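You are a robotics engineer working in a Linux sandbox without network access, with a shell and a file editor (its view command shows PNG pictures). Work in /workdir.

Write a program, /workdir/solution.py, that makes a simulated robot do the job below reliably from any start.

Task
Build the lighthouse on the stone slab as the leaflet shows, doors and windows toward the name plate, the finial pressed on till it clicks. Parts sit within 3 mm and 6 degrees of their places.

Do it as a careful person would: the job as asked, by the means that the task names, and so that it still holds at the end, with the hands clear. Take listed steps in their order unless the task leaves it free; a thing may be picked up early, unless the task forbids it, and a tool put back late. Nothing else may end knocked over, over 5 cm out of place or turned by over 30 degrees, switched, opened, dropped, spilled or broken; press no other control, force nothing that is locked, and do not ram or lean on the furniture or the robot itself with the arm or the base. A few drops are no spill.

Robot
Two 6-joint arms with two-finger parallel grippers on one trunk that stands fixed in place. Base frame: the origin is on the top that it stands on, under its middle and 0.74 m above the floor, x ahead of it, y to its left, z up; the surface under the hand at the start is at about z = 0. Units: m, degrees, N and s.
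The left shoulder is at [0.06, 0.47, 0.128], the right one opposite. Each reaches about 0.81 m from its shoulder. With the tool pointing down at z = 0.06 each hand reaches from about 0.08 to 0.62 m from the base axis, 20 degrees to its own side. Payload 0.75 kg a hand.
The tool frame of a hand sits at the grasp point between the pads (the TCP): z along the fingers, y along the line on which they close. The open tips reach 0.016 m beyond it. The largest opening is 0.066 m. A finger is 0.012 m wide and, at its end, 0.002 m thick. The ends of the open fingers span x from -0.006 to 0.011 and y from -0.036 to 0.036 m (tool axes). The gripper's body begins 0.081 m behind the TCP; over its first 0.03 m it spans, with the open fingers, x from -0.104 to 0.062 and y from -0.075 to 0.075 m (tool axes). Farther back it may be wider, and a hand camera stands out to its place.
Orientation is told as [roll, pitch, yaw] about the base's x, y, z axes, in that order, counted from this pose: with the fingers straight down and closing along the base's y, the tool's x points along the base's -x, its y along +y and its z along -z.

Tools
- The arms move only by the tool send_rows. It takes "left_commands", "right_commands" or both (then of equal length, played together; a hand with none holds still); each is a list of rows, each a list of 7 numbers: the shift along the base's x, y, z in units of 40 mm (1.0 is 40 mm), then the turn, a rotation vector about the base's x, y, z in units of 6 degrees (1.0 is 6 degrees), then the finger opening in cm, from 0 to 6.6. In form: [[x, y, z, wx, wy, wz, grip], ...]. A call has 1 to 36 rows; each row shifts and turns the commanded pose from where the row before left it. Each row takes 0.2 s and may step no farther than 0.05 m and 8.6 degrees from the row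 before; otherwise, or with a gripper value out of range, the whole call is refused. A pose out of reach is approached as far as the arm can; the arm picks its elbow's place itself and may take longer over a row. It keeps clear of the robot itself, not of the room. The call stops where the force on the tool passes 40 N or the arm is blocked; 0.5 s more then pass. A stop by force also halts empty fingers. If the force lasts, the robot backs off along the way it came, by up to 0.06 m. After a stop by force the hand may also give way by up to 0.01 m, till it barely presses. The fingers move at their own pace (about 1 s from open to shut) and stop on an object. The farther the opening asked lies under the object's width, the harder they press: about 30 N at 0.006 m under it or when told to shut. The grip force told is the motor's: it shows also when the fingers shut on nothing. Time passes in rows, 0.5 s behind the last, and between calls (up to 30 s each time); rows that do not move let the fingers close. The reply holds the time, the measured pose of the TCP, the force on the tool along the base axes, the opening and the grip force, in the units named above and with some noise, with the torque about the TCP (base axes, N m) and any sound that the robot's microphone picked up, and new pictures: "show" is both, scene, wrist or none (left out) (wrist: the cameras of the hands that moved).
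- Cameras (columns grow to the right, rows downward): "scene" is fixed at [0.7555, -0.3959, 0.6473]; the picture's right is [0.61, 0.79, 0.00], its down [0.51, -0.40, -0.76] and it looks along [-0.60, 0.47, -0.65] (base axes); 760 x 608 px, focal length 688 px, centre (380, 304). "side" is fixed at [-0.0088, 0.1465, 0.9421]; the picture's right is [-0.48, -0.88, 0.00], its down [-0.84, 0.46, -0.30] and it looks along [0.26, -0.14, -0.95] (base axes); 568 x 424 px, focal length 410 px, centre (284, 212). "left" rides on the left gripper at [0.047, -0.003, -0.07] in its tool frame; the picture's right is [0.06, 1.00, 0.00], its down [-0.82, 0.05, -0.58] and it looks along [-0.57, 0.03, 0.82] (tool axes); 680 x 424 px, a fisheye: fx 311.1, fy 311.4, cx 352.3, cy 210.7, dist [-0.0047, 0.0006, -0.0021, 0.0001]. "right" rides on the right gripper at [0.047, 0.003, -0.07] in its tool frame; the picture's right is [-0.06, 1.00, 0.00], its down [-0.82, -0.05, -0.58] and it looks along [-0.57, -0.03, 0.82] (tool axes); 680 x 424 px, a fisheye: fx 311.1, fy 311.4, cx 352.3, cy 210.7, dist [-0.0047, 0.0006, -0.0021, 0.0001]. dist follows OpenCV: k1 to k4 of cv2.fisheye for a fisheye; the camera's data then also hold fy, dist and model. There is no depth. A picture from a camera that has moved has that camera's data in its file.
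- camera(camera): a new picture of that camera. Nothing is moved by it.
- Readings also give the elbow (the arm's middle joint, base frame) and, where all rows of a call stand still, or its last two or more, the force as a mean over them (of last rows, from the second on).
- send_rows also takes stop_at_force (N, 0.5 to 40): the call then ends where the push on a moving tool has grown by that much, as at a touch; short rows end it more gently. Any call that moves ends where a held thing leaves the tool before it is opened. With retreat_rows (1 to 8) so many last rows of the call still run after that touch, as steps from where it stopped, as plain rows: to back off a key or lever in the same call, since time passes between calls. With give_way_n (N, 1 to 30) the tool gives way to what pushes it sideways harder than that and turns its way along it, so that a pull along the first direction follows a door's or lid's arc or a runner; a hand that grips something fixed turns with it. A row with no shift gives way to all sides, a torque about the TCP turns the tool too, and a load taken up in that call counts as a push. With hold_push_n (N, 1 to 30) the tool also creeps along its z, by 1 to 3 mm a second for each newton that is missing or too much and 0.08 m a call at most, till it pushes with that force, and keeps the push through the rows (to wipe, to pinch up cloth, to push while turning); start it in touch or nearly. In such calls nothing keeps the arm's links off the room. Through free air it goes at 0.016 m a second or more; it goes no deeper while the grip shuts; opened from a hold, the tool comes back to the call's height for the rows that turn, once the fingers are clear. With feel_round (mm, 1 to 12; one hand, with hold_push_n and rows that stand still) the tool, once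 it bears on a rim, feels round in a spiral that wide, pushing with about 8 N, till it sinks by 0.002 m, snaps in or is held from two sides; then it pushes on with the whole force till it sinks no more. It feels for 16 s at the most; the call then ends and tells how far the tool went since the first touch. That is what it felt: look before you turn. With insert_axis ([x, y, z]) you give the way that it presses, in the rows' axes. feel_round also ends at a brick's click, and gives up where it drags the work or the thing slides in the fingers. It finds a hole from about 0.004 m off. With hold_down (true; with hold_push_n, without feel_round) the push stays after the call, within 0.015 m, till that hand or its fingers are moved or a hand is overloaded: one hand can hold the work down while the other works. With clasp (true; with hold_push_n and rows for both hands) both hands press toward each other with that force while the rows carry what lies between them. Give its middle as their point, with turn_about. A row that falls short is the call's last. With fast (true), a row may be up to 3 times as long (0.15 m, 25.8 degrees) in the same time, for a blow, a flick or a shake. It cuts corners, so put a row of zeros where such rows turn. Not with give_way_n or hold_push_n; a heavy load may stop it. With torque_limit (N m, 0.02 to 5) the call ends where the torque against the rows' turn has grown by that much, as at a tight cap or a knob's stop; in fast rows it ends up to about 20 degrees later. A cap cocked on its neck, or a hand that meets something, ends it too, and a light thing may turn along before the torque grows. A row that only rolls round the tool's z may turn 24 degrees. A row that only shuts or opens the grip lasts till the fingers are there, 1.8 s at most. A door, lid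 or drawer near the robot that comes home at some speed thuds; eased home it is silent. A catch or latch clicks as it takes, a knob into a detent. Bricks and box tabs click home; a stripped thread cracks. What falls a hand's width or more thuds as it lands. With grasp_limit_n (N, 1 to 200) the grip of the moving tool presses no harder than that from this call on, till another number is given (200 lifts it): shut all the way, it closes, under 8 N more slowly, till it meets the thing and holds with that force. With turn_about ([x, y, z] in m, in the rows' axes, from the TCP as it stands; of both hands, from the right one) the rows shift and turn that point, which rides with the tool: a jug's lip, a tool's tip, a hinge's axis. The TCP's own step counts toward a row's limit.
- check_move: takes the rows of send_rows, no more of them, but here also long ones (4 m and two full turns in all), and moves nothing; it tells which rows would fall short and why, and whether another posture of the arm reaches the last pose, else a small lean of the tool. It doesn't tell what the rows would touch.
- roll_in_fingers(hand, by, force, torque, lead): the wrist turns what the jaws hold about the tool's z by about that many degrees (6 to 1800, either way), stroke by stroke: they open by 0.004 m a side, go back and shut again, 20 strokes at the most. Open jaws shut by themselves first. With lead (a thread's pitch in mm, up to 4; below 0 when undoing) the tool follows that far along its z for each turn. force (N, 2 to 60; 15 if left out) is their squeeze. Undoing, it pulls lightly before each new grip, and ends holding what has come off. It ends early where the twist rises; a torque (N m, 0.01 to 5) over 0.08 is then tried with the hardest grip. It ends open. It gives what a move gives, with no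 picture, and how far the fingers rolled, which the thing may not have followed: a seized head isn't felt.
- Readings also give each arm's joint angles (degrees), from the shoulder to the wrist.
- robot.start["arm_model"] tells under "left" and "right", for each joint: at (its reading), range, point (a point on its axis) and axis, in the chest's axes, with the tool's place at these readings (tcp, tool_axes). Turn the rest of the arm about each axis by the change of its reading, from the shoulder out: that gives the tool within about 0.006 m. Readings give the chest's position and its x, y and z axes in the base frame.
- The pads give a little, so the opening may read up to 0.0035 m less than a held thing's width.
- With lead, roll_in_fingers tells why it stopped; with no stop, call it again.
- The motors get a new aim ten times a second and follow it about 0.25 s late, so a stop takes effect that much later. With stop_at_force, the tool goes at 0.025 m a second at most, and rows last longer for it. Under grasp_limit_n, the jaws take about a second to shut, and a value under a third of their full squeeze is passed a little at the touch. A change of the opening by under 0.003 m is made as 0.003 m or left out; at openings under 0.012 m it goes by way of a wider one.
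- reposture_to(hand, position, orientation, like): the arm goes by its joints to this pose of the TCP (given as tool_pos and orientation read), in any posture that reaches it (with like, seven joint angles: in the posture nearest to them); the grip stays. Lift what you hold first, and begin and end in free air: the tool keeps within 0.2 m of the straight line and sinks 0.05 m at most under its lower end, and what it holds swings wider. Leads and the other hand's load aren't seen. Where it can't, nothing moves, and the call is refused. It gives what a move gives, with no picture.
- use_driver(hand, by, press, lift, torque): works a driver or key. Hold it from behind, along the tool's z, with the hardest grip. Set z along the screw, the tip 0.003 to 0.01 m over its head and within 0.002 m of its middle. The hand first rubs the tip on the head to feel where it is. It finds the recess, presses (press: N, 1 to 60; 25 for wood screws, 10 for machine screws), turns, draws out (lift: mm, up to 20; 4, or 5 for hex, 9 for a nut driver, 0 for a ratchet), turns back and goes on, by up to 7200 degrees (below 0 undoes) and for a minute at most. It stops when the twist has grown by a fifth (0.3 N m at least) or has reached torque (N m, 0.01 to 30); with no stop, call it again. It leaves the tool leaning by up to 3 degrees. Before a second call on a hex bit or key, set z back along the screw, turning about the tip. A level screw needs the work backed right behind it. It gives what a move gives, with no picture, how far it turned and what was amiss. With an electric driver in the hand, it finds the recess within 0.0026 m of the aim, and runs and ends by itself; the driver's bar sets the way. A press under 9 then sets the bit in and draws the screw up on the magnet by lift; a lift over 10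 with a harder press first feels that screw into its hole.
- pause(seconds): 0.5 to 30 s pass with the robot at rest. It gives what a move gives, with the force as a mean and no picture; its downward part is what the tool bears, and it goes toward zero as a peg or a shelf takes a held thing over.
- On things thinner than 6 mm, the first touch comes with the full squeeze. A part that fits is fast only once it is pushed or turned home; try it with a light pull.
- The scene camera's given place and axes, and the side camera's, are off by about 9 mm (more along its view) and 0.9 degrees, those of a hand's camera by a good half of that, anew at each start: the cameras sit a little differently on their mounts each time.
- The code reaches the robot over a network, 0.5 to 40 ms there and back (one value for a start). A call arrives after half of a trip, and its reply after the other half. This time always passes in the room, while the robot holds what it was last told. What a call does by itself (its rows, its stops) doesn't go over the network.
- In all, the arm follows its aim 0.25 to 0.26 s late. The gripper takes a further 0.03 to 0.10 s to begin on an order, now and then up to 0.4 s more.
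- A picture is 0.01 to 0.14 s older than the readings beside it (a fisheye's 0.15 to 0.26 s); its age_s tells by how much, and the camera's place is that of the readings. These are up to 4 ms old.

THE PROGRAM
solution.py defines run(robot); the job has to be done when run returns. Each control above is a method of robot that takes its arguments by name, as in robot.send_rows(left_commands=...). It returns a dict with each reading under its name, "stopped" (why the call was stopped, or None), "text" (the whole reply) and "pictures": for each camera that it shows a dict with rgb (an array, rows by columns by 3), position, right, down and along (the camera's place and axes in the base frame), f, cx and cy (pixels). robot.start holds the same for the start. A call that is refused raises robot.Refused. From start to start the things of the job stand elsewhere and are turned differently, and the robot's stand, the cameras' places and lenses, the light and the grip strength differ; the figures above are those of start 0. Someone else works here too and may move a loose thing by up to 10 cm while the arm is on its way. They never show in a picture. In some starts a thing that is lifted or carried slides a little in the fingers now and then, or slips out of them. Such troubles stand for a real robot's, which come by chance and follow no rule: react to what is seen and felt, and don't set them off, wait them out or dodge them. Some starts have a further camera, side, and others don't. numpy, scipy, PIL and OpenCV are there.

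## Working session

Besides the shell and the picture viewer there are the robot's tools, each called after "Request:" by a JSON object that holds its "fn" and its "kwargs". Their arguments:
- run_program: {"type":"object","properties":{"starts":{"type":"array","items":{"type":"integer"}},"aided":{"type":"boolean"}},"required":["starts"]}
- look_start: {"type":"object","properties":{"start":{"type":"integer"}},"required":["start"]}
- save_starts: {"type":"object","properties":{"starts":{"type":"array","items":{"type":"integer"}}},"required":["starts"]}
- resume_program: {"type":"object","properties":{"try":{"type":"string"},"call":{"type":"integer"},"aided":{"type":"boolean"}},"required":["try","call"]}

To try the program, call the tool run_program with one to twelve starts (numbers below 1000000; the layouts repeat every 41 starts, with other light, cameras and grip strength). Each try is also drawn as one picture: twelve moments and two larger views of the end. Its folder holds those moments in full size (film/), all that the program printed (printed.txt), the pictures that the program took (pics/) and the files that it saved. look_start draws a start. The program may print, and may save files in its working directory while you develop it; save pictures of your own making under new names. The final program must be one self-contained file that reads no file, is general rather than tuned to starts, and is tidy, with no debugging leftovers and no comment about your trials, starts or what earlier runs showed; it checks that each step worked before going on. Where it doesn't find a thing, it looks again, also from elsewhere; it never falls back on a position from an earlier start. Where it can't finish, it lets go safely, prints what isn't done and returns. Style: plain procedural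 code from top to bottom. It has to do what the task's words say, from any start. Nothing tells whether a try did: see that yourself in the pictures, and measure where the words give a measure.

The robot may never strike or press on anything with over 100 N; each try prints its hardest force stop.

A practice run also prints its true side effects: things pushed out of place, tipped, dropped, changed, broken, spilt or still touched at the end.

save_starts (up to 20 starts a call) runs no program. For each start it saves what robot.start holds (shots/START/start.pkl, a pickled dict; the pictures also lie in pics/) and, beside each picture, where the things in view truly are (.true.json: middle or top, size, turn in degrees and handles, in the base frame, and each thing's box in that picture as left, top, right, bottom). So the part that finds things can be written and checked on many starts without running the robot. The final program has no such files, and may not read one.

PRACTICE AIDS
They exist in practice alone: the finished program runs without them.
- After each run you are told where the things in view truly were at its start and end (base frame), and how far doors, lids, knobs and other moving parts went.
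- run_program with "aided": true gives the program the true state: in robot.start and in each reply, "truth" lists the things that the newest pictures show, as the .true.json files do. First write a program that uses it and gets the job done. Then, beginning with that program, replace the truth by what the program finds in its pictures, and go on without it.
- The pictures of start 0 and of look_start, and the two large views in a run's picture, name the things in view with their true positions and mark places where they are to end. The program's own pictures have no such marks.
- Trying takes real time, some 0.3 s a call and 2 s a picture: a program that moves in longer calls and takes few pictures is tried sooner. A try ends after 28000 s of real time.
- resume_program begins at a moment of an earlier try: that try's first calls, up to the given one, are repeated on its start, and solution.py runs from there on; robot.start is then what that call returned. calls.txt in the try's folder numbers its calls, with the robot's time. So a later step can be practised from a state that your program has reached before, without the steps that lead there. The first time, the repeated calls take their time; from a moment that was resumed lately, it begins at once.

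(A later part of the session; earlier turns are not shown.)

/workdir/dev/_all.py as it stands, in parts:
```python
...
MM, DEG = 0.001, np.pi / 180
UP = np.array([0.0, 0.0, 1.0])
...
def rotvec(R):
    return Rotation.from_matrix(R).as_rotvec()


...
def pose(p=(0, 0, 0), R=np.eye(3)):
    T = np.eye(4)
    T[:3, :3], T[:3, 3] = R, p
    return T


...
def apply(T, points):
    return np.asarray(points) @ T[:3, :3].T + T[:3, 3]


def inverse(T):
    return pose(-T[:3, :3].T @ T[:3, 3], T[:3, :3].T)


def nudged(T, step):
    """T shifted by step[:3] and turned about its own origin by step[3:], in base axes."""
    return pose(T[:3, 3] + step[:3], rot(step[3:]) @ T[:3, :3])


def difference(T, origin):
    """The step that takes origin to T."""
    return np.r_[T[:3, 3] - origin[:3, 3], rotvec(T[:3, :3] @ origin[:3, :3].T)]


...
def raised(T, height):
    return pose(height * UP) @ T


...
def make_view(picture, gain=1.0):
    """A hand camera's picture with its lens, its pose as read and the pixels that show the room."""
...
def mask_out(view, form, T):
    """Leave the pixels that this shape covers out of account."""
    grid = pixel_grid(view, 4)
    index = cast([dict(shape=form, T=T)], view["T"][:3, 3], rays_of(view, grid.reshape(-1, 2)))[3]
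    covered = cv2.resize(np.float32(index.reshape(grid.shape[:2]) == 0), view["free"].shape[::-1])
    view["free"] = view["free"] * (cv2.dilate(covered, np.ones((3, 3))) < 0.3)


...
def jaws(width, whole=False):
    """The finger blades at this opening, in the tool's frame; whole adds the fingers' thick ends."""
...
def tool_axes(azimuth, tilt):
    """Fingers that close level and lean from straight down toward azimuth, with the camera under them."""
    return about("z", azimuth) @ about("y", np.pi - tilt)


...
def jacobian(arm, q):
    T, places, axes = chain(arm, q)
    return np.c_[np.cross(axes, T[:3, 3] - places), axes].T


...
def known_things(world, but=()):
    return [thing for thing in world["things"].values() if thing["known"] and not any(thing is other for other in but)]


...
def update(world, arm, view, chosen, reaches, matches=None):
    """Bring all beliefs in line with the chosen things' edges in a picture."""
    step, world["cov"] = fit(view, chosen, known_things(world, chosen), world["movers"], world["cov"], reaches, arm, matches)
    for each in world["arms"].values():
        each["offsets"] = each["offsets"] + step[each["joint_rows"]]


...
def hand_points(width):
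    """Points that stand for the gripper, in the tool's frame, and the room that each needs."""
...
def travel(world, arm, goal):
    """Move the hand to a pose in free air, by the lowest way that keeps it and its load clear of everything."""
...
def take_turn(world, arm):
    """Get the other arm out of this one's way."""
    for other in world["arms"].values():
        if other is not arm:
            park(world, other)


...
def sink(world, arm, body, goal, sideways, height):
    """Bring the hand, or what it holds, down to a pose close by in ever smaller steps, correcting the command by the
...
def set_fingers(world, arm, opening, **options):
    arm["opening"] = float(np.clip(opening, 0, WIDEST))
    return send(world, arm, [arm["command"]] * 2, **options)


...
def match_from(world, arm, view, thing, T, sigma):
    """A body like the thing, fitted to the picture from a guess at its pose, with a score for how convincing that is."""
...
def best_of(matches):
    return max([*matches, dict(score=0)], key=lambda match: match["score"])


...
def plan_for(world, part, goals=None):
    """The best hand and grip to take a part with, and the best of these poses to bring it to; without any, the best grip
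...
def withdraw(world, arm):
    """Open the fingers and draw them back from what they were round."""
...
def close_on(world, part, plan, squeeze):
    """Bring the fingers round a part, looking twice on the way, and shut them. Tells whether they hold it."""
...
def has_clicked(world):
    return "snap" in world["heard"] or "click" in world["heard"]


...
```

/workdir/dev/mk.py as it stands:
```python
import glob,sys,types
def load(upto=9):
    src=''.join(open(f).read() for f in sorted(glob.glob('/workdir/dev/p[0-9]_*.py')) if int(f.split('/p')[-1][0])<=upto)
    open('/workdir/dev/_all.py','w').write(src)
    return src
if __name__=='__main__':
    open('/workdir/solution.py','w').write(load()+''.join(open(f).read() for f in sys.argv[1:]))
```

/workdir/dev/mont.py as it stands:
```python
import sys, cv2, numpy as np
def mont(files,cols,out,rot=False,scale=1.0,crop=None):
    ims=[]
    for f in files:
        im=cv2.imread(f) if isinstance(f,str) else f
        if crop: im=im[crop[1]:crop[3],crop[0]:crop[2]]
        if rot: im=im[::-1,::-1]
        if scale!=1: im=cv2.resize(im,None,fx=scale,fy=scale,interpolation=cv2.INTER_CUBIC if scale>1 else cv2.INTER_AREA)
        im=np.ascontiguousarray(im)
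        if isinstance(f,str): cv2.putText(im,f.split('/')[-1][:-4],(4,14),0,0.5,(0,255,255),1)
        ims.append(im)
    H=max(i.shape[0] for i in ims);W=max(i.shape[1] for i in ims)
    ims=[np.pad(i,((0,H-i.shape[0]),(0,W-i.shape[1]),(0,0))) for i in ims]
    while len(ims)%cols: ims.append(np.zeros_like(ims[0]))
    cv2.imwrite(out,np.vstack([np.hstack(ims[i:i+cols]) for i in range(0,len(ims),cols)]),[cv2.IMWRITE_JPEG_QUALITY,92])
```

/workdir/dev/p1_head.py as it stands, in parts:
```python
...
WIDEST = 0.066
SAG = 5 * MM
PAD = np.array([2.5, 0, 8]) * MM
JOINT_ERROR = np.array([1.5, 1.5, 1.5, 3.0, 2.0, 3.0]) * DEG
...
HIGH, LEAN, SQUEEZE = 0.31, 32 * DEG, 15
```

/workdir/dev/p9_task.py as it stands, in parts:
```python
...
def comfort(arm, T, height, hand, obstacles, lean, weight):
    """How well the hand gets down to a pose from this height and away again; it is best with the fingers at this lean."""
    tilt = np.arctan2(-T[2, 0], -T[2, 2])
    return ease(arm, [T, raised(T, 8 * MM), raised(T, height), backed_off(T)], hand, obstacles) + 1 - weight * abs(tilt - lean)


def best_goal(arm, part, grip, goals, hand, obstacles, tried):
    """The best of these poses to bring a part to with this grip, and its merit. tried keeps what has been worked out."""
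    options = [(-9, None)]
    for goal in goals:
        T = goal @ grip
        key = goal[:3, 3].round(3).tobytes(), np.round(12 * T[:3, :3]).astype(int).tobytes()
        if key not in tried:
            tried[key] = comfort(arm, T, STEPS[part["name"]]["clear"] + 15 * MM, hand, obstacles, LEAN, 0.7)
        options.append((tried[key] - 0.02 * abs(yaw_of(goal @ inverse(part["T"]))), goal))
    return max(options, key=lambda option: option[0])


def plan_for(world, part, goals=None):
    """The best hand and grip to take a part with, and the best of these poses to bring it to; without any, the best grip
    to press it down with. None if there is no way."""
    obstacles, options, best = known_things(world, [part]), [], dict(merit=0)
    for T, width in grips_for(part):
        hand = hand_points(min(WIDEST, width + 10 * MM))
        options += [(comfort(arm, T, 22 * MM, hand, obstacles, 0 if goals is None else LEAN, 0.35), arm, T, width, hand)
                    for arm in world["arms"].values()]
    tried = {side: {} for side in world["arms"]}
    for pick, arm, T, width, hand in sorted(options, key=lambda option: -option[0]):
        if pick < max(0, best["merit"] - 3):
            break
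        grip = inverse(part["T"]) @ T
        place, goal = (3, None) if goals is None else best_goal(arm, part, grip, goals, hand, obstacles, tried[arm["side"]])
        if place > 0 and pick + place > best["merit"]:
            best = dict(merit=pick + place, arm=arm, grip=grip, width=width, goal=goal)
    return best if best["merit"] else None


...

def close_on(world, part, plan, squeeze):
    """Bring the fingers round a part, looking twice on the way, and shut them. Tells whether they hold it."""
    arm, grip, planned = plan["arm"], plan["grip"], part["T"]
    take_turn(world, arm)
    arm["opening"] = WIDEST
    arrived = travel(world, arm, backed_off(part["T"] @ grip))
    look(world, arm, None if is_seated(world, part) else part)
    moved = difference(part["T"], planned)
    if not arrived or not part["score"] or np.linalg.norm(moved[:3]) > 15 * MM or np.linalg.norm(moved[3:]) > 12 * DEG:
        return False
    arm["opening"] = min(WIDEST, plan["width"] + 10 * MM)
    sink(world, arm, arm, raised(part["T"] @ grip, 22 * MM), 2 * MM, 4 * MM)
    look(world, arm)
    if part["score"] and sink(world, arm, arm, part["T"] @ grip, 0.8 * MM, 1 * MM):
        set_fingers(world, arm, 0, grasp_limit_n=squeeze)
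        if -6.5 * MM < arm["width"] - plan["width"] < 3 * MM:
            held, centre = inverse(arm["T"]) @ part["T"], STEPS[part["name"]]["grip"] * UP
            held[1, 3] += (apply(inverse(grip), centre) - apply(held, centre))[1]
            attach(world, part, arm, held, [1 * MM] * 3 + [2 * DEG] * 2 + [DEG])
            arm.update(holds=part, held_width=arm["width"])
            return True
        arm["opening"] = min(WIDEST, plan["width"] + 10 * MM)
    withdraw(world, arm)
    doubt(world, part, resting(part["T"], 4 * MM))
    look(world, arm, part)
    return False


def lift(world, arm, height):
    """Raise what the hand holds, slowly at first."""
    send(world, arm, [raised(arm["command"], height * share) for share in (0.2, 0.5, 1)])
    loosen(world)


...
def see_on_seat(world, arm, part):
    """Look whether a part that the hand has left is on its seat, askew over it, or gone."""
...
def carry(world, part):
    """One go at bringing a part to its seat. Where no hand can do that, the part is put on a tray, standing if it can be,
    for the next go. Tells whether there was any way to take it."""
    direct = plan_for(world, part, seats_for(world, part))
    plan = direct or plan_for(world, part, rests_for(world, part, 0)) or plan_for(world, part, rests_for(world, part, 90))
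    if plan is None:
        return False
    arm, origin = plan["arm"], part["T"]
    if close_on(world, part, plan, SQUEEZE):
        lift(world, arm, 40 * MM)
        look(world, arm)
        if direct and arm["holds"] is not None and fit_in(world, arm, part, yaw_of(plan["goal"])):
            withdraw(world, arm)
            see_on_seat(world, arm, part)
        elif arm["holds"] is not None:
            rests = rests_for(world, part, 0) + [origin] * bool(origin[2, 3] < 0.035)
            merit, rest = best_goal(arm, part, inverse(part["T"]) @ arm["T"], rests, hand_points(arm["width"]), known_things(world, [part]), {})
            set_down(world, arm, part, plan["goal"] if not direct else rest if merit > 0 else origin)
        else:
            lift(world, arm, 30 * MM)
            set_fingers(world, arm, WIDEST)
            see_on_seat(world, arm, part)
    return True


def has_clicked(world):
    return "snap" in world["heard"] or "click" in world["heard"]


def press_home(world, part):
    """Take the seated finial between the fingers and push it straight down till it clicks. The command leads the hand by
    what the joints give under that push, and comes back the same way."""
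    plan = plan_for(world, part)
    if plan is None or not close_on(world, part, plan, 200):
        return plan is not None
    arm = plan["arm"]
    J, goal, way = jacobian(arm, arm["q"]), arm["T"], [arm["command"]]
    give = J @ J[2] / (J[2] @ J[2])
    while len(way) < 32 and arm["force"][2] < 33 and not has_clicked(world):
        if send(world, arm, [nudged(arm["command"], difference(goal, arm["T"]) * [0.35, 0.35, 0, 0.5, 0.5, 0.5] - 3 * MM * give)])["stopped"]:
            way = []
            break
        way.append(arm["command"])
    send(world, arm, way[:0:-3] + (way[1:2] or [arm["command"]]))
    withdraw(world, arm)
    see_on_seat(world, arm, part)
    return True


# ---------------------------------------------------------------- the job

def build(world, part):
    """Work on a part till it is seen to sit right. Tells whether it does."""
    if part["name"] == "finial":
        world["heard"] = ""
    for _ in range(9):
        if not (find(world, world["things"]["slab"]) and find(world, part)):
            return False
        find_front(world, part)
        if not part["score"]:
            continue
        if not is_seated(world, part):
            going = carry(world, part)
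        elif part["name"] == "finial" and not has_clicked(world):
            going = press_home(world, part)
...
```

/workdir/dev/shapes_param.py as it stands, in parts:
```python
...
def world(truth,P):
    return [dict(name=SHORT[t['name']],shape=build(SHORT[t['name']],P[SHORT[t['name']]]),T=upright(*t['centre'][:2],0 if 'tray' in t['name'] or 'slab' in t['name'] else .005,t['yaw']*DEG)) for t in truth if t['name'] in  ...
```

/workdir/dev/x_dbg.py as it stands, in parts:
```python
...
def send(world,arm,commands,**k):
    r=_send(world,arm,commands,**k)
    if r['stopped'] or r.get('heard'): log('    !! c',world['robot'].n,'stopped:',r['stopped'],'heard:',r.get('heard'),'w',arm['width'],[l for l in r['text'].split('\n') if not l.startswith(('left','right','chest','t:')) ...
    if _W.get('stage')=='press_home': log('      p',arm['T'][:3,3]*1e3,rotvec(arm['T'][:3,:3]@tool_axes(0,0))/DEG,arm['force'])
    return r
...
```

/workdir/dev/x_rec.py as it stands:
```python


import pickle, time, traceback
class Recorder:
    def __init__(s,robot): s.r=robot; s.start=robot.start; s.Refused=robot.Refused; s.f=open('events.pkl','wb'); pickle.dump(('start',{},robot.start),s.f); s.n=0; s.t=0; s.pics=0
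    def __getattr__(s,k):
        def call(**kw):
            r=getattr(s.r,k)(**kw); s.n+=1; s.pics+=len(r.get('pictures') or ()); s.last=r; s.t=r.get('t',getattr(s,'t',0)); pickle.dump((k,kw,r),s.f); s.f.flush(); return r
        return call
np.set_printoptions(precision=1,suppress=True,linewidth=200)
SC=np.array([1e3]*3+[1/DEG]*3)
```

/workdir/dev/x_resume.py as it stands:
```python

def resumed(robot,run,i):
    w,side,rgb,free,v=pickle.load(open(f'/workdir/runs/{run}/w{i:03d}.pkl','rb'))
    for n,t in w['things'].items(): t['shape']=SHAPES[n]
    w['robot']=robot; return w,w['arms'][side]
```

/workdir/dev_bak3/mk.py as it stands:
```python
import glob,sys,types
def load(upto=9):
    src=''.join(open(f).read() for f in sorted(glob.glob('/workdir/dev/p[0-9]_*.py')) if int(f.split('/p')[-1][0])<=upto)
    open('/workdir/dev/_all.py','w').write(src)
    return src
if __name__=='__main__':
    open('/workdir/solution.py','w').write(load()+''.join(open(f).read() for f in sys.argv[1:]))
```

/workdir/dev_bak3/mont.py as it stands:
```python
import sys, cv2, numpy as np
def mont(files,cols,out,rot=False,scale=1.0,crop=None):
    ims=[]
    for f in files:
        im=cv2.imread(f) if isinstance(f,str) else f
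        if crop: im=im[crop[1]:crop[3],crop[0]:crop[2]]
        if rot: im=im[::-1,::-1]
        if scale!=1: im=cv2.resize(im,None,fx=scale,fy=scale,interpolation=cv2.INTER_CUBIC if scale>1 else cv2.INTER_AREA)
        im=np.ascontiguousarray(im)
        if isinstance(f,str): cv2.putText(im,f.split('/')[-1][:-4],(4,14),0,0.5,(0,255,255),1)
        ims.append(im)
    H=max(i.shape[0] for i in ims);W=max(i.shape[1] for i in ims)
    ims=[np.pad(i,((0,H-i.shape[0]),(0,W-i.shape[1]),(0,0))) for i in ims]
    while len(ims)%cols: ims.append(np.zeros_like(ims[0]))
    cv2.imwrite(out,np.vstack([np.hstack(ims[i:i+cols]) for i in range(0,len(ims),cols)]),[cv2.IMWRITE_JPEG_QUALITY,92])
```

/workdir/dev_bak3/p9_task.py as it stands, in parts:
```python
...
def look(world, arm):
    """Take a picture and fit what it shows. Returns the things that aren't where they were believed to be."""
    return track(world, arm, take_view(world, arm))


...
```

Request:
{"fn": "resume_program", "kwargs": {"try": "019_start2", "call": 737, "aided": true}}

```text
start 2: the program ran to its end; ended at 989 s after 17 calls; force stops 0; side effects: lh finial is still touched; picture: runs/020_start2/film.png
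truly, at the start (base frame, m): stone slab middle [0.34, 0.055, 0.023], turned -78.0 degrees; door drum middle [0.376, 0.354, 0.027], turned -96.0 degrees; wide red drum middle [0.262, 0.271, 0.027], turned -96.0 degrees; window drum middle [0.272, 0.365, 0.027], turned -96.0 degrees; narrow red drum middle [0.367, 0.26, 0.027], turned -96.0 degrees; black gallery middle [0.392, -0.112, 0.017], turned -90.0 degrees; yellow lamp middle [0.4, -0.175, 0.019], turned -90.0 degrees; clear lantern middle [0.395, -0.23, 0.023], turned -90.0 degrees; green dome middle [0.325, -0.11, 0.022], turned -90.0 degrees; white cottage middle [0.262, -0.12, 0.021], turned -90.0 degrees; red roof middle [0.262, -0.215, 0.021], turned -90.0 degrees; orange life ring middle [0.33, -0.23, 0.01], turned -90.0 degrees; brass finial middle [0.367, -0.187, 0.012], turned 166.0 degrees; lantern tray middle [0.33, -0.17, 0.008], turned -90.0 degrees; tower tray middle [0.322, 0.31, 0.008], turned -96.0 degrees; lighthouse leaflet middle [0.595, 0.094, 0.133], turned -98.0 degrees
truly, at the end (base frame, m): stone slab middle [0.34, 0.055, 0.023], turned -78.0 degrees; door drum middle [0.341, 0.092, 0.046], turned -78.0 degrees; wide red drum middle [0.341, 0.092, 0.082], turned -100.0 degrees; window drum middle [0.34, 0.092, 0.118], turned -78.0 degrees; narrow red drum middle [0.341, 0.092, 0.154], turned -88.0 degrees; black gallery middle [0.34, 0.092, 0.18], turned -128.0 degrees; yellow lamp middle [0.34, 0.091, 0.195], turned -13.0 degrees; clear lantern middle [0.34, 0.092, 0.199], turned -117.0 degrees; green dome middle [0.339, 0.092, 0.227], turned -94.0 degrees; white cottage middle [0.371, 0.015, 0.04], turned -78.0 degrees; red roof middle [0.37, 0.014, 0.065], turned -78.0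 degrees; orange life ring middle [0.314, 0.001, 0.029], turned -92.0 degrees; brass finial middle [0.338, 0.092, 0.258], turned 128.0 degrees; lighthouse leaflet middle [0.595, 0.094, 0.133], turned -98.0 degrees; tower tray middle [0.321, 0.31, 0.008], turned -96.0 degrees; lantern tray middle [0.33, -0.17, 0.008], turned -90.0 degrees
snap
wait 978.1 [0.3402, 0.0835, 0.2501] [2.6, -10.1, -63.7] [3.1, -3.8, 29.6] 0.0128 None
wait 979.1 [0.3402, 0.0835, 0.2501] [2.6, -10.1, -63.7] [3.8, -3.3, 29.2] 0.0128 None
up 979.8 [0.3401, 0.0836, 0.2502] [2.5, -10.1, -63.7] [-1.1, 3.5, 22.9] 0.0128 pop
up 980.5 [0.3399, 0.084, 0.2501] [2.4, -9.8, -63.9] [-2.4, 3.9, 16.7] 0.0126 None
up 981.3 [0.3399, 0.0839, 0.2501] [2.4, -9.4, -63.9] [-2.1, 4.3, 15.7] 0.0126 None
up 982.0 [0.3401, 0.0837, 0.25] [2.3, -8.8, -63.9] [-1.9, 3.9, 13.0] 0.0126 None
up 982.8 [0.3401, 0.0836, 0.25] [2.2, -8.4, -63.9] [-2.2, 4.5, 11.3] 0.0126 None
up 983.5 [0.3401, 0.0835, 0.25] [2.1, -7.9, -63.8] [-2.8, 4.0, 9.1] 0.0126 None
up 984.2 [0.3398, 0.0839, 0.25] [2.0, -7.5, -63.8] [-2.3, 3.8, 5.7] 0.0126 None
up 985.0 [0.339, 0.0848, 0.25] [1.9, -7.0, -63.8] [-3.4, 5.1, 3.3] 0.0126 None
up 985.7 [0.3396, 0.0838, 0.2501] [1.9, -6.7, -63.8] [-3.0, 6.0, 1.3] 0.0126 None
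up 986.4 [0.3389, 0.0842, 0.2507] [1.8, -6.1, -63.8] [-4.0, 6.0, -0.2] 0.0126 None
up 987.2 [0.339, 0.0842, 0.2517] [1.7, -5.8, -63.8] [-4.2, 7.1, 0.2] 0.0126 None
up 987.9 [0.3386, 0.0842, 0.2548] [1.7, -5.8, -63.8] [-5.4, 6.8, -0.1] 0.0126 None
up 988.6 [0.3388, 0.0842, 0.257] [1.7, -5.8, -63.8] [-5.4, 7.6, -5.2] 0.0126 None
up 989.4 [0.3389, 0.0841, 0.2601] [1.7, -5.8, -63.8] [-5.9, 7.3, -5.1] 0.0126 None
[{'name': 'brass finial', 'centre': [0.338, 0.092, 0.258], 'size': [0.015, 0.015, 0.021], 'yaw': 128.0, 'tilt': 4, 'foot_top_z': [0.247, 0.269]}]
```

```bash
cd /workdir; export OMP_NUM_THREADS=1; cat > dev/x_pa.py <<'E'

def rel_shot(world,arm,part,tag):
    view=make_view(world["robot"].camera(camera=arm["side"])["pictures"][arm["side"]], arm["gain"])
    view.update(T=arm["T"] @ arm["mount"], q=arm["q"]); mask_out(view, jaws(arm["width"], True), arm["T"])
    out=[]
    for n in ('finial','dome','gallery'):
        t=world['things'][n]; g=_W.get('g'+n)
        T=t['T'] if g is None else arm['T']@g
        m=best_of(match_from(world,arm,view,t,raised(T,h*MM),[2*MM]*3+[2*DEG]*3) for h in (0,2))
        _W['g'+n]=inverse(arm['T'])@m['T']
        out.append(f"{n} {(m['T'][:3,3]-arm['T'][:3,3])*1e3} {np.cross(UP,m['T'][:3,2])[:2]/DEG} {m['support']:.2f}")
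    cv2.imwrite(f'p{tag}.jpg',view['rgb'][::-1,::-1,::-1].clip(0,255).astype(np.uint8))
    print(tag,arm['T'][:3,3]*1e3,rotvec(arm['T'][:3,:3]@tool_axes(0,0))/DEG,'F',arm['force'],f"w{arm['width']*1e3:.1f}",world['heard'],'|',' '.join(out))
def run(robot):
    robot=Recorder(robot); world,arm=resumed(robot,RUN,SNAP); part=world['things']['finial']; world['heard']=''
    plan=plan_for(world,part); arm=plan['arm']; print(close_on(world,part,plan,200))
    J, goal, way = jacobian(arm, arm["q"]), arm["T"], [arm["command"]]
    give = J @ J[2] / (J[2] @ J[2]); rel_shot(world,arm,part,0)
    while len(way) < 32 and arm["force"][2] < 33 and not has_clicked(world):
        send(world, arm, [nudged(arm["command"], difference(goal, arm["T"]) * [0.35, 0.35, 0, 0.5, 0.5, 0.5] - 3 * MM * give)])
        way.append(arm["command"]); rel_shot(world,arm,part,len(way))
    for i,T in enumerate(way[:0:-3]):
        send(world,arm,[T]); rel_shot(world,arm,part,50+i)
    withdraw(world,arm)
RUN,SNAP='019_start2',101
E
python3 dev/mk.py dev/x_rec.py dev/x_dbg.py dev/x_resume.py dev/x_pa.py
```

```text
(no output)
```

Request:
{"fn": "resume_program", "kwargs": {"try": "019_start2", "call": 711, "aided": true}}

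```text
start 2: the program ran to its end; ended at 1035 s after 111 calls; force stops 1, the hardest at 40 N; side effects: none; picture: runs/021_start2/film.png
truly, at the start (base frame, m): stone slab middle [0.34, 0.055, 0.023], turned -78.0 degrees; door drum middle [0.376, 0.354, 0.027], turned -96.0 degrees; wide red drum middle [0.262, 0.271, 0.027], turned -96.0 degrees; window drum middle [0.272, 0.365, 0.027], turned -96.0 degrees; narrow red drum middle [0.367, 0.26, 0.027], turned -96.0 degrees; black gallery middle [0.392, -0.112, 0.017], turned -90.0 degrees; yellow lamp middle [0.4, -0.175, 0.019], turned -90.0 degrees; clear lantern middle [0.395, -0.23, 0.023], turned -90.0 degrees; green dome middle [0.325, -0.11, 0.022], turned -90.0 degrees; white cottage middle [0.262, -0.12, 0.021], turned -90.0 degrees; red roof middle [0.262, -0.215, 0.021], turned -90.0 degrees; orange life ring middle [0.33, -0.23, 0.01], turned -90.0 degrees; brass finial middle [0.367, -0.187, 0.012], turned 166.0 degrees; lantern tray middle [0.33, -0.17, 0.008], turned -90.0 degrees; tower tray middle [0.322, 0.31, 0.008], turned -96.0 degrees; lighthouse leaflet middle [0.595, 0.094, 0.133], turned -98.0 degrees
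truly, at the end (base frame, m): stone slab middle [0.34, 0.055, 0.023], turned -78.0 degrees; door drum middle [0.341, 0.092, 0.046], turned -78.0 degrees; wide red drum middle [0.341, 0.092, 0.082], turned -100.0 degrees; window drum middle [0.34, 0.092, 0.118], turned -78.0 degrees; narrow red drum middle [0.341, 0.092, 0.154], turned -88.0 degrees; black gallery middle [0.34, 0.091, 0.18], turned -129.0 degrees; yellow lamp middle [0.34, 0.091, 0.195], turned -13.0 degrees; clear lantern middle [0.34, 0.091, 0.199], turned -117.0 degrees; green dome middle [0.339, 0.091, 0.227], turned -94.0 degrees; white cottage middle [0.371, 0.015, 0.04], turned -78.0 degrees; red roof middle [0.37, 0.014, 0.065], turned -78.0 degrees; orange life ring middle [0.314, 0.001, 0.029], turned -92.0 degrees; brass finial middle [0.34, 0.091, 0.248], turned 136.0 degrees; lighthouse leaflet middle [0.595, 0.094, 0.133], turned -98.0 degrees; tower tray middle [0.321, 0.31, 0.008], turned -96.0 degrees; lantern tray middle [0.33, -0.17, 0.008], turned -90.0 degrees
.2   2.4 -42.4] [0.3 0.5] 0.43 gallery [  0.3   2.  -84.8] [-0.9 -0.9] 0.41
32 [339.8  93.3 252.8] [ -5.2  -8.9 -59.8] F [-4.2  6.4 26.8] w12.6  | finial [ -1.5   2.6 -14.1] [-5.  -3.9] 0.30 dome [ -1.3   2.2 -42.5] [-0.2  0.6] 0.44 gallery [  0.2   2.  -84.8] [-1.2 -1.2] 0.42
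50 [339.8  93.3 252.8] [ -5.2  -9.  -59.9] F [-4.5  7.6 27.1] w12.6  | finial [ -1.6   2.9 -13.6] [-4.9 -4. ] 0.31 dome [ -1.2   2.2 -42.5] [-0.3  0.5] 0.44 gallery [  0.2   2.  -84.5] [-1.2 -1.1] 0.41
51 [339.7  93.2 252.8] [ -5.   -8.8 -59.9] F [-3.7  7.3 21.3] w12.6  | finial [ -1.5   2.7 -13.9] [-4.8 -3.9] 0.31 dome [ -1.2   2.1 -42.5] [-0.4  0.4] 0.45 gallery [  0.1   2.1 -84.7] [-1.1 -1.1] 0.41
52 [339.6  93.1 252.9] [ -5.   -8.8 -59.9] F [-1.4  3.  18.5] w12.6  | finial [ -1.5   2.7 -13.9] [-4.9 -3.9] 0.30 dome [ -1.2   2.  -42.5] [-0.6  0.3] 0.45 gallery [  0.1   2.  -84.8] [-1.3 -0.9] 0.40
53 [339.5  93.1 252.9] [ -5.   -8.8 -59.9] F [-0.3  2.6 12.1] w12.6  | finial [ -1.5   2.6 -14. ] [-4.9 -3.8] 0.30 dome [ -1.2   2.2 -42.4] [-0.1  0.2] 0.45 gallery [  0.2   2.  -84.8] [-1.4 -1.1] 0.42
54 [339.6  93.  253.1] [ -5.4  -9.  -59.8] F [ 1.8 -3.5 10.1] w12.6  | finial [ -1.7   2.8 -13.5] [-5.2 -3.8] 0.29 dome [ -1.2   2.  -42.5] [-0.3  0.3] 0.44 gallery [  0.3   1.9 -84.9] [-1.3 -1.4] 0.43
55 [339.7  93.1 252.7] [ -5.   -9.6 -59.7] F [ 3.3 -3.8 39.6] w12.6  | finial [ -1.4   2.6 -13.9] [-5.  -4.3] 0.30 dome [ -1.    1.9 -42.5] [-0.6  0.2] 0.43 gallery [  0.5   1.9 -84.6] [-1.3 -1.4] 0.40
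56 [339.4  93.1 252.8] [ -4.7  -9.8 -59.9] F [ 4.1 -4.2 30.3] w12.6  | finial [ -1.3   2.7 -13.9] [-5.  -4.7] 0.31 dome [ -0.9   2.2 -42.4] [-0.2  0.1] 0.45 gallery [  0.5   2.1 -84.5] [-1.2 -1.3] 0.41
57 [339.3  93.1 252.9] [ -4.7  -9.7 -59.5] F [ 1.2 -0.5 19.8] w12.6  | finial [ -1.5   2.9 -13.5] [-5.1 -4.8] 0.32 dome [ -0.9   1.8 -42.6] [-1.   0.2] 0.45 gallery [  0.3   2.  -84.9] [-0.9 -0.6] 0.41
58 [339.2  93.5 252.8] [ -4.7  -9.6 -59.4] F [ 2.1 -3.3 13.2] w12.6  | finial [ -1.4   2.7 -13.9] [-4.8 -4.6] 0.31 dome [ -0.9   1.9 -42.4] [-0.9  0.3] 0.45 gallery [  0.3   2.  -84.5] [-0.8 -0.8] 0.41
59 [338.2  94.  253.1] [ -4.5  -9.4 -59.7] F [ 1.  -0.8  5.5] w12.6  | finial [ -1.4   2.7 -13.9] [-4.7 -4.4] 0.29 dome [ -0.6   1.7 -42.6] [-1.2 -0.2] 0.42 gallery [  0.7   1.9 -84.7] [-0.9 -0.9] 0.36
60 [338.1  94.  253.3] [ -4.5  -9.4 -59.8] F [ 4.1 -5.7  2.9] w12.6  | finial [ -1.3   2.7 -14. ] [-4.7 -4.4] 0.30 dome [ -0.6   1.6 -42.7] [-1.3 -0.3] 0.42 gallery [  0.8   1.8 -85.2] [-0.9 -1.1] 0.37
```

```bash
cd /workdir; cut -c1-190 runs/021_start2/printed.txt | head -34; grep '!!' runs/021_start2/log.txt | cut -c1-300; python3 - <<'E'
import sys; sys.path.insert(0,'dev')
from mont import mont
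mont([f'runs/021_start2/p{i}.jpg' for i in (0,10,14,32)],2,'v/a.jpg',crop=(200,60,480,340))
E
```

```text
True
0 [339.   92.7 257.6] [ -5.3  -9.  -60. ] F [ 1.4 -2.9  0.4] w13.2  | finial [ -0.8   1.5 -19.9] [-0.7 -0.6] 0.27 dome [ -0.5   2.4 -46.2] [ 0.3 -0.1] 0.41 gallery [  1.    2.5 -88.4] [-0.9 
2 [339.1  93.  257.4] [ -5.3  -9.2 -59.9] F [ 2.2 -2.9  2.5] w13.2  | finial [ -0.6   1.3 -20. ] [-1.1 -1.8] 0.28 dome [ -0.7   2.3 -46.1] [0.2 0.2] 0.44 gallery [  0.9   2.2 -88.8] [-0.9 -1
3 [339.   93.5 257.4] [ -5.3  -9.2 -59.9] F [ 3.5 -5.1  5.2] w13.2  | finial [ -0.6   1.4 -20. ] [-1.  -1.9] 0.29 dome [ -0.7   2.1 -46.1] [-0.1  0.4] 0.44 gallery [  1.    1.8 -88.6] [-1.1 
4 [339.1  93.5 257.2] [ -5.4  -9.3 -59.9] F [ 2.2 -2.   6.8] w13.2  | finial [ -0.8   1.6 -19.3] [-2.3 -2.5] 0.29 dome [ -0.7   2.  -46.1] [-0.   0.4] 0.44 gallery [  0.9   1.7 -88.7] [-0.9 
5 [338.3  94.3 257.4] [ -5.2  -8.8 -59.9] F [-4.2  5.7  0.7] w13.2  | finial [ -1.1   2.  -18.5] [-2.9 -2.7] 0.32 dome [ -0.7   2.  -46. ] [ 0.2 -0.1] 0.46 gallery [  0.8   1.5 -89. ] [-1.3 
6 [338.7  93.9 257.2] [ -5.3  -8.9 -60.2] F [-2.5  4.4  5.4] w13.2  | finial [ -1.    1.9 -18.6] [-3.3 -2.6] 0.31 dome [ -0.7   2.  -46.1] [ 0.3 -0.2] 0.46 gallery [  0.7   1.8 -88.9] [-0.7 
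7 [338.9  93.9 257. ] [ -5.3  -8.9 -60.2] F [-2.2  5.3  8.3] w13.2  | finial [ -1.    1.9 -18.6] [-3.3 -2.7] 0.29 dome [ -0.8   2.  -45.8] [0.2 0.2] 0.44 gallery [  0.9   1.4 -88.8] [-1.5 -1
8 [339.1  93.8 256.5] [ -5.2  -8.8 -60.2] F [-1.8  2.3 11.9] w13.2  | finial [ -1.    1.9 -18.4] [-3.4 -2.7] 0.30 dome [ -0.9   2.1 -45.6] [0.4 0.3] 0.43 gallery [  0.8   1.5 -88.5] [-1.2 -1
9 [339.5  93.  254.5] [ -5.3  -8.9 -60.1] F [ 2.6 -2.9 17. ] w13.2  | finial [ -1.3   2.2 -17. ] [-3.8 -2.9] 0.29 dome [ -0.9   2.  -45. ] [-0.3  0.3] 0.42 gallery [  0.4   2.  -87.2] [-0.9 
10 [339.6  93.2 253.3] [ -5.2  -8.7 -59.7] F [-3.1  5.6 13.6] w12.8  | finial [ -1.4   2.4 -15. ] [-4.  -3.1] 0.29 dome [ -1.2   2.7 -43. ] [0.2 0.2] 0.46 gallery [  0.1   2.7 -85.9] [-0.5 -
11 [339.8  92.9 253.3] [ -5.1  -8.7 -59.7] F [ 1.4 -0.3 18.8] w12.8  | finial [ -1.4   2.5 -14.9] [-4.1 -3.4] 0.28 dome [ -1.2   2.7 -43. ] [0.1 0.1] 0.43 gallery [  0.3   2.5 -85.5] [-0.7 -
12 [339.9  92.9 253.3] [ -5.2  -8.8 -59.6] F [-1.3  3.  17.2] w12.8  | finial [ -1.6   2.7 -14.4] [-4.5 -3.5] 0.30 dome [ -1.4   2.8 -42.9] [0.2 0.3] 0.46 gallery [  0.1   2.5 -85.3] [-0.8 -
13 [339.9  92.9 253. ] [ -5.3  -9.1 -59.6] F [-1.2  4.5 22.8] w12.8  | finial [ -1.6   2.8 -14. ] [-5.  -3.9] 0.29 dome [ -1.4   2.8 -42.7] [0.2 0.2] 0.47 gallery [ -0.1   2.6 -85.2] [-0.7 -
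14 [339.9  93.  253. ] [ -5.3  -9.1 -59.7] F [-2.   2.8 23.4] w12.8  | finial [ -1.7   3.  -13.8] [-5.1 -3.9] 0.29 dome [ -1.3   2.7 -42.6] [0.1 0.3] 0.46 gallery [  0.    2.4 -85. ] [-1.  -
15 [339.8  93.1 252.9] [ -5.2  -9.  -60.1] F [-3.2  6.9 21.5] w12.8  | finial [ -1.5   2.8 -14.2] [-4.8 -3.7] 0.29 dome [ -1.3   2.9 -42.6] [0.4 0.4] 0.45 gallery [ -0.1   2.7 -84.7] [-0.6 -
16 [339.9  93.  252.9] [ -5.2  -9.  -60.1] F [ 2.1 -2.1 32.1] w12.8  | finial [ -1.5   2.7 -14.3] [-4.8 -3.7] 0.28 dome [ -1.4   2.9 -42.5] [0.5 0.6] 0.45 gallery [  0.2   2.5 -84.8] [-1.  -
17 [339.9  93.  252.8] [ -5.3  -8.9 -60. ] F [-2.3  4.9 29.6] w12.8  | finial [ -1.7   2.9 -13.8] [-5.  -3.5] 0.28 dome [ -1.4   2.9 -42.5] [0.3 0.5] 0.45 gallery [ -0.1   2.6 -84.6] [-0.9 -
18 [339.4  92.5 253.4] [ -5.3  -9.2 -59.9] F [-2.   2.4  2. ] w12.8  | finial [ -1.5   2.7 -14.2] [-5.1 -3.6] 0.28 dome [ -1.3   2.7 -42.8] [0.1 0.1] 0.46 gallery [ -0.1   2.7 -84.9] [-0.6 -
19 [339.5  92.5 253.4] [ -5.3  -9.2 -59.8] F [0.8 1.3 2.8] w12.8  | finial [ -1.5   2.6 -14.3] [-5.  -3.6] 0.29 dome [ -1.3   2.7 -42.9] [ 0.2 -0. ] 0.46 gallery [  0.    2.6 -85.2] [-0.8 -0
20 [339.6  92.5 253.4] [ -5.6  -9.1 -59.7] F [ 1.7 -1.4  7.1] w12.8  | finial [ -1.7   2.7 -14. ] [-5.2 -3.5] 0.28 dome [ -1.5   2.6 -42.9] [-0.1  0.4] 0.46 gallery [ -0.1   2.5 -85.2] [-1.1
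21 [339.5  92.6 253.3] [ -5.3  -9.1 -59.8] F [-0.4  1.6  6.7] w12.8  | finial [ -1.7   2.9 -13.8] [-5.2 -3.7] 0.27 dome [ -1.3   2.8 -42.8] [0.3 0. ] 0.44 gallery [  0.    2.8 -85.2] [-0.7 -
22 [339.5  92.7 253.3] [ -5.3  -9.2 -59.8] F [ 2.4 -1.8 10.6] w12.8  | finial [ -1.5   2.7 -14.3] [-4.8 -3.7] 0.29 dome [ -1.3   2.7 -42.8] [ 0.2 -0. ] 0.47 gallery [ -0.    2.7 -85. ] [-0.8
23 [339.5  92.7 253.2] [ -5.3  -9.1 -60.1] F [-1.5  3.3  9. ] w12.8  | finial [ -1.4   2.6 -14.5] [-4.9 -3.6] 0.29 dome [ -1.3   2.6 -42.7] [ 0. -0.] 0.46 gallery [  0.1   2.4 -85. ] [-1. -1
24 [339.5  92.9 253.2] [ -5.4  -9.  -60.1] F [-1.4  2.7 12.2] w12.8  | finial [ -1.6   2.8 -13.9] [-5.3 -3.6] 0.29 dome [ -1.3   2.5 -42.8] [-0.1  0.3] 0.46 gallery [ -0.1   2.4 -85. ] [-0.8
25 [339.5  93.  253.1] [ -5.4  -9.  -60. ] F [ 0.7  0.5 16.3] w12.8  | finial [ -1.5   2.7 -14.2] [-5.1 -3.6] 0.28 dome [ -1.3   2.5 -42.7] [0.2 0.2] 0.44 gallery [ -0.    2.4 -85.1] [-0.8 -
26 [339.5  92.9 253.1] [ -5.3  -9.  -60.1] F [ 0.9  0.2 19. ] w12.8  | finial [ -1.6   2.9 -13.9] [-5.2 -3.6] 0.28 dome [ -1.2   2.5 -42.8] [0.1 0.2] 0.45 gallery [  0.    2.3 -84.7] [-1.1 -
27 [339.6  93.1 253.1] [ -5.2  -8.9 -59.6] F [-2.2  4.7 17.8] w12.8  | finial [ -1.6   2.7 -14.2] [-5.  -3.6] 0.28 dome [ -1.3   2.6 -42.6] [0.2 0.3] 0.45 gallery [ -0.    2.5 -85.2] [-0.7 -
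28 [339.5  93.3 253.1] [ -5.2  -8.9 -59.7] F [ 1.3 -2.1 24.2] w12.8  | finial [ -1.6   2.7 -14.1] [-5.1 -3.8] 0.29 dome [ -1.1   2.2 -42.7] [-0.1  0.3] 0.45 gallery [  0.4   2.  -85. ] [-1. 
29 [339.5  93.2 253. ] [ -5.2  -8.9 -59.9] F [ 0.8  1.4 25.3] w12.8  | finial [ -1.5   2.7 -14.1] [-5.  -3.7] 0.29 dome [ -1.1   2.4 -42.4] [0.1 0.2] 0.44 gallery [  0.4   2.  -85. ] [-1.2 -
30 [339.5  93.3 253. ] [ -5.2  -8.9 -59.8] F [-3.3  5.6 23.7] w12.8  | finial [ -1.5   2.7 -14.2] [-4.9 -3.6] 0.29 dome [ -1.1   2.3 -42.6] [-0.   0.4] 0.44 gallery [  0.4   2.  -84.9] [-1.3
31 [339.7  93.2 252.8] [ -5.2  -8.9 -59.8] F [ 1.2  0.1 32.5] w12.8  | finial [ -1.5   2.6 -14.4] [-4.8 -3.6] 0.30 dome [ -1.2   2.4 -42.4] [0.3 0.5] 0.43 gallery [  0.3   2.  -84.8] [-0.9 -
32 [339.8  93.3 252.8] [ -5.2  -8.9 -59.8] F [-4.2  6.4 26.8] w12.6  | finial [ -1.5   2.6 -14.1] [-5.  -3.9] 0.30 dome [ -1.3   2.2 -42.5] [-0.2  0.6] 0.44 gallery [  0.2   2.  -84.8] [-1.2
50 [339.8  93.3 252.8] [ -5.2  -9.  -59.9] F [-4.5  7.6 27.1] w12.6  | finial [ -1.6   2.9 -13.6] [-4.9 -4. ] 0.31 dome [ -1.2   2.2 -42.5] [-0.3  0.5] 0.44 gallery [  0.2   2.  -84.5] [-1.2
    !! c 57 stopped: stopped in row 1 (left hand): the force on the tool passed its limit at 40 N (the readings are from after the stop); the commanded pose is now the measured one heard: None w 0.0128 ['stops so far: 1, the hardest at 40 N', 'stopped in row 1 (left hand): the force on the tool pass
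```

View /workdir/v/a.jpg

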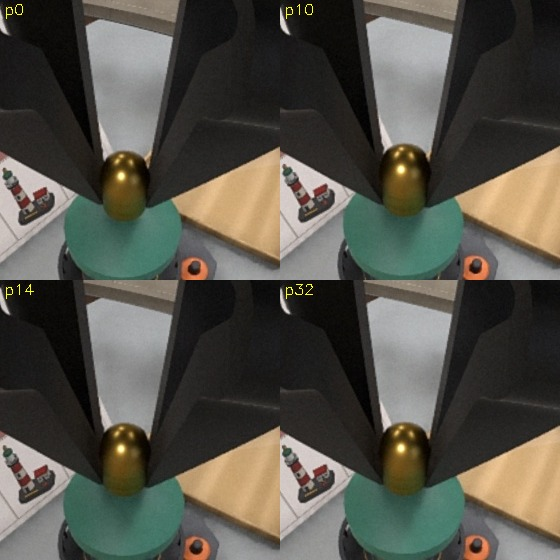

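```bash
cd /workdir; export OMP_NUM_THREADS=1; python3 - <<'E'
p='dev/p9_task.py'; s=open(p).read()
a=s.index('def has_clicked'); b=s.index('# ---------------------------------------------------------------- the job')
s=s[:a]+'''def has_clicked(world):
    """Whether a push fit was last heard snapping in rather than popping out."""
    return world["heard"].rfind("snap") > world["heard"].rfind("pop")


def tips_on(part, axes):
    """The hand's pose, with these axes, that has the fingertips on top of a standing part."""
    return pose(apply(part["T"], part["shape"]["high"] * UP) - axes @ TIP, axes)


def press_home(world, part):
    """Set the nearly shut fingertips on the seated finial and push it straight down till it clicks. The command leads the
    hand by what the joints give under that push, and comes back the same way. Tells whether any hand can get there."""
    hand, obstacles = hand_points(WIDEST), known_things(world, [part])
    ways = [tool_axes(azimuth * DEG, tilt * DEG) for azimuth in range(0, 360, 15) for tilt in (0, 5, 10, 15)]
    merit, arm, axes = max(((comfort(arm, tips_on(part, axes), 22 * MM, hand, obstacles, 0, 2), arm, axes)
                            for arm in world["arms"].values() for axes in ways), key=lambda option: option[0])
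    if merit < 0:
        return False
    take_turn(world, arm)
    travel(world, arm, raised(tips_on(part, axes), 30 * MM))
    look(world, arm)
    sink(world, arm, arm, raised(tips_on(part, axes), 9 * MM), 1 * MM, 2 * MM)
    look(world, arm)
    set_fingers(world, arm, 5 * MM)
    if part["score"] and sink(world, arm, arm, tips_on(part, axes), 0.6 * MM, 1 * MM):
        J, goal, way = jacobian(arm, arm["q"]), tips_on(part, axes), [arm["command"]]
        give = J @ J[2] / (J[2] @ J[2])
        while 0 < len(way) < 32 and arm["force"][2] < 34 and arm["T"][2, 3] > goal[2, 3] - 5 * MM and not has_clicked(world):
            step = difference(goal, arm["T"]) * [0.25, 0.25, 0, 0.3, 0.3, 0.3] - 2.5 * MM * give
            way = [] if send(world, arm, [nudged(arm["command"], step)])["stopped"] else way + [arm["command"]]
        send(world, arm, way[::-3] + (way[:1] or [arm["command"]]))
    lift(world, arm, 30 * MM)
    set_fingers(world, arm, WIDEST)
    see_on_seat(world, arm, part)
    return True


'''+s[b:]
s=s.replace('''def plan_for(world, part, goals=None):
    """The best hand and grip to take a part with, and the best of these poses to bring it to; without any, the best grip
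    to press it down with. None if there is no way."""''','''def plan_for(world, part, goals):
    """The best hand and grip to take a part with, and the best of these poses to bring it to. None if there is no way."""''')
s=s.replace("0 if goals is None else LEAN, 0.35)","LEAN, 0.35)").replace('(3, None) if goals is None else best_goal','best_goal')
s=s.replace("def close_on(world, part, plan, squeeze):","def close_on(world, part, plan):").replace("grasp_limit_n=squeeze","grasp_limit_n=SQUEEZE").replace("close_on(world, part, plan, SQUEEZE)","close_on(world, part, plan)")
open(p,'w').write(s)
p='dev/p1_head.py'; s=open(p).read()
s=s.replace("PAD = np.array([2.5, 0, 8]) * MM","PAD, TIP = np.array([(2.5, 0, 8), (2.9, 0, 15.8)]) * MM"); open(p,'w').write(s)
E
cat > dev/x_pa.py <<'E'

def run(robot):
    robot=Recorder(robot); world,arm=resumed(robot,RUN,SNAP); part=world['things']['finial']; world['heard']=''
    press_home(world,part); print('heard',world['heard'],has_clicked(world),[ (t['centre'],t['tilt'],t['foot_top_z']) for t in robot.last['truth'] if 'finial' in t['name']])
RUN,SNAP='019_start2',101
E
python3 dev/mk.py dev/x_rec.py dev/x_dbg.py dev/x_resume.py dev/x_pa.py
```

```text
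(no output)
```

Request:
{"fn": "resume_program", "kwargs": {"try": "019_start2", "call": 711, "aided": true}}

```text
start 2: the program ran to its end; ended at 990 s after 39 calls; force stops 0; side effects: none; picture: runs/022_start2/film.png
truly, at the start (base frame, m): stone slab middle [0.34, 0.055, 0.023], turned -78.0 degrees; door drum middle [0.376, 0.354, 0.027], turned -96.0 degrees; wide red drum middle [0.262, 0.271, 0.027], turned -96.0 degrees; window drum middle [0.272, 0.365, 0.027], turned -96.0 degrees; narrow red drum middle [0.367, 0.26, 0.027], turned -96.0 degrees; black gallery middle [0.392, -0.112, 0.017], turned -90.0 degrees; yellow lamp middle [0.4, -0.175, 0.019], turned -90.0 degrees; clear lantern middle [0.395, -0.23, 0.023], turned -90.0 degrees; green dome middle [0.325, -0.11, 0.022], turned -90.0 degrees; white cottage middle [0.262, -0.12, 0.021], turned -90.0 degrees; red roof middle [0.262, -0.215, 0.021], turned -90.0 degrees; orange life ring middle [0.33, -0.23, 0.01], turned -90.0 degrees; brass finial middle [0.367, -0.187, 0.012], turned 166.0 degrees; lantern tray middle [0.33, -0.17, 0.008], turned -90.0 degrees; tower tray middle [0.322, 0.31, 0.008], turned -96.0 degrees; lighthouse leaflet middle [0.595, 0.094, 0.133], turned -98.0 degrees
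truly, at the end (base frame, m): stone slab middle [0.34, 0.055, 0.023], turned -78.0 degrees; door drum middle [0.341, 0.092, 0.046], turned -78.0 degrees; wide red drum middle [0.341, 0.092, 0.082], turned -100.0 degrees; window drum middle [0.341, 0.092, 0.118], turned -78.0 degrees; narrow red drum middle [0.341, 0.092, 0.154], turned -88.0 degrees; black gallery middle [0.341, 0.091, 0.18], turned -129.0 degrees; yellow lamp middle [0.34, 0.091, 0.195], turned -13.0 degrees; clear lantern middle [0.341, 0.091, 0.199], turned -117.0 degrees; green dome middle [0.34, 0.091, 0.227], turned -95.0 degrees; white cottage middle [0.371, 0.015, 0.04], turned -78.0 degrees; red roof middle [0.37, 0.014, 0.065], turned -78.0 degrees; orange life ring middle [0.314, 0.001, 0.029], turned -92.0 degrees; brass finial middle [0.34, 0.091, 0.247], turned 125.0 degrees; lighthouse leaflet middle [0.595, 0.094, 0.133], turned -98.0 degrees; tower tray middle [0.321, 0.31, 0.008], turned -96.0 degrees; lantern tray middle [0.33, -0.17, 0.008], turned -90.0 degrees
heard snap True [([0.34, 0.091, 0.247], 0, [0.236, 0.257])]
```

```bash
cd /workdir; grep -v '^      s' runs/022_start2/log.txt | cut -c1-200
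```

```text
  travel finial => True w65.9 q[-54.  33.  34.  -1. 103.  10.] 0.0s
      p [339.8  95.4 311.6] [ -6.2  -8.3 -60.2] [-4.7  7.5 -6.4]
  V0 l t958 c3 hand[ 0.9 -0.5 -1.9  0.   0.2 -0.3] part[ 0.4 -1.6  0.1  0.  -0.   0.2] 0.41/82 base 0.48/95 REL[-0.2 -0.3 -0.   0.  -0.   0. ] err[-1.6  3.4 -0. ] tilt0  0.5s
      p [341.8  90.9 279.8] [ -5.1  -7.8 -60. ] [ 7.5 -8.7  5.9]
      p [338.4  93.8 282.7] [ -5.   -8.9 -59.5] [ 6.7 -9.2  5. ]
      p [338.4  93.9 282.3] [ -4.9  -9.  -59.5] [ 7.4 -8.8  5.3]
  V1 l t961 c7 hand[-0.2 -0.2 -0.1  0.   0.   0. ] part[-0.1 -0.   0.1 -0.  -0.  -0. ] 0.32/86 base 0.41/109 REL[-0.1 -0.4 -0.  -0.  -0.  -0. ] err[-1.6  3.4  0.1] tilt0  0.4s
      p [337.   94.8 281.8] [ -4.8  -8.8 -59.5] [-0.4  1.6 -3.5]
      p [337.6  93.7 279.8] [ -4.9  -9.  -59.5] [ 5.5 -7.4  4.2]
      p [338.2  93.  275.6] [ -4.8  -8.9 -59.5] [ 5.5 -7.8  6.2]
      p [337.6  93.8 275.7] [ -4.9  -9.  -59.5] [  5.5 -10.1   5.8]
      p [337.9  94.1 275.8] [ -4.9  -9.  -59.5] [ 6.6 -8.4  5.2]
      p [337.9  94.3 275.6] [ -4.9  -9.1 -59.6] [ 5.7 -8.4  6.6]
      p [337.9  94.3 275.6] [ -4.9  -9.1 -59.6] [ 6.5 -9.1  5.8]
      p [337.9  94.8 275.2] [ -5.   -9.2 -59.6] [ 5.9 -9.1  7.4]
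      p [338.1  94.9 275.2] [ -5.   -9.2 -59.6] [ 4.5 -5.5  4.5]
      p [338.1  94.9 275.2] [ -5.   -9.2 -59.6] [ 4.  -5.6  4.5]
      p [338.6  95.3 275.2] [ -5.   -9.2 -59.6] [ 1.2 -2.4  0.4]
      p [338.7  95.3 276.5] [ -5.   -9.3 -59.6] [-2.9  2.8 -4.6]
      p [338.7  95.3 276.7] [ -5.   -9.3 -59.6] [-1.9  4.7 -4.1]
      p [339.1  95.  277.7] [ -5.1  -9.5 -59.6] [-4.3  4.8 -4.5]
      p [338.4  94.3 277.5] [ -5.1  -9.6 -59.5] [ 1.3 -1.4  2.1]
      p [338.8  93.4 274.9] [ -5.1  -9.6 -59.4] [ 5.4 -6.7  7.7]
      p [338.6  93.3 274.9] [ -5.2  -9.5 -59.6] [0.8 1.  3.2]
      p [338.1  94.3 275. ] [ -5.1  -9.2 -59.7] [-3.9  4.9 -0.1]
      p [338.1  94.3 274.9] [ -5.1  -9.2 -59.7] [ 0.4 -1.   6.9]
      p [338.2  94.4 274.7] [ -5.3  -9.1 -60. ] [-2.3  3.3  5.7]
      p [338.5  93.9 274.3] [ -5.2  -9.  -60. ] [-3.7  4.2  8.5]
      p [338.6  93.8 274.3] [ -5.2  -9.  -60. ] [-0.1 -0.1 13. ]
      p [338.9  93.4 274.1] [ -5.3  -9.1 -60. ] [ 3.1 -3.6 19.2]
      p [338.7  93.7 273.9] [ -5.3  -9.2 -60. ] [ 2.6 -2.4 18.7]
      p [338.7  93.6 273.8] [ -5.3  -9.2 -60. ] [-2.8  4.2 15.4]
      p [338.7  93.8 274. ] [ -5.3  -8.9 -59.6] [-4.3  5.7 15.3]
    !! c 34 stopped: None heard: snap w 0.0057 ['heard: snap']
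      p [339.1  93.9 272.6] [ -5.1  -8.8 -59.5] [ 3.3 -2.6 23.7]
      p [339.5  93.2 273.3] [ -5.1  -9.2 -59.8] [ 3.2 -4.6  6.5]
      p [338.3  94.6 306.6] [ -5.4  -9.9 -60. ] [-5.6  6.9 -5.8]
      p [338.2  94.6 306.7] [ -5.4  -9.9 -60. ] [-3.4  4.5 -4.3]
  V2 l t990 c39 hand[ 0.  0.  0. -0. -0. -0.] part[-0.1  0.   0.1 -0.  -0.   0. ] 0.43/80 base 0.52/95 REL[-0.1 -0.1  0.  -0.  -0.   0. ] err[-1.8  3.8  1.2] tilt0  0.4s
  see_on_seat finial => None w65.9 q[-54.  31.  38.   1. 100.   9.] 1.0s
  press_home finial => True  2.3s
```

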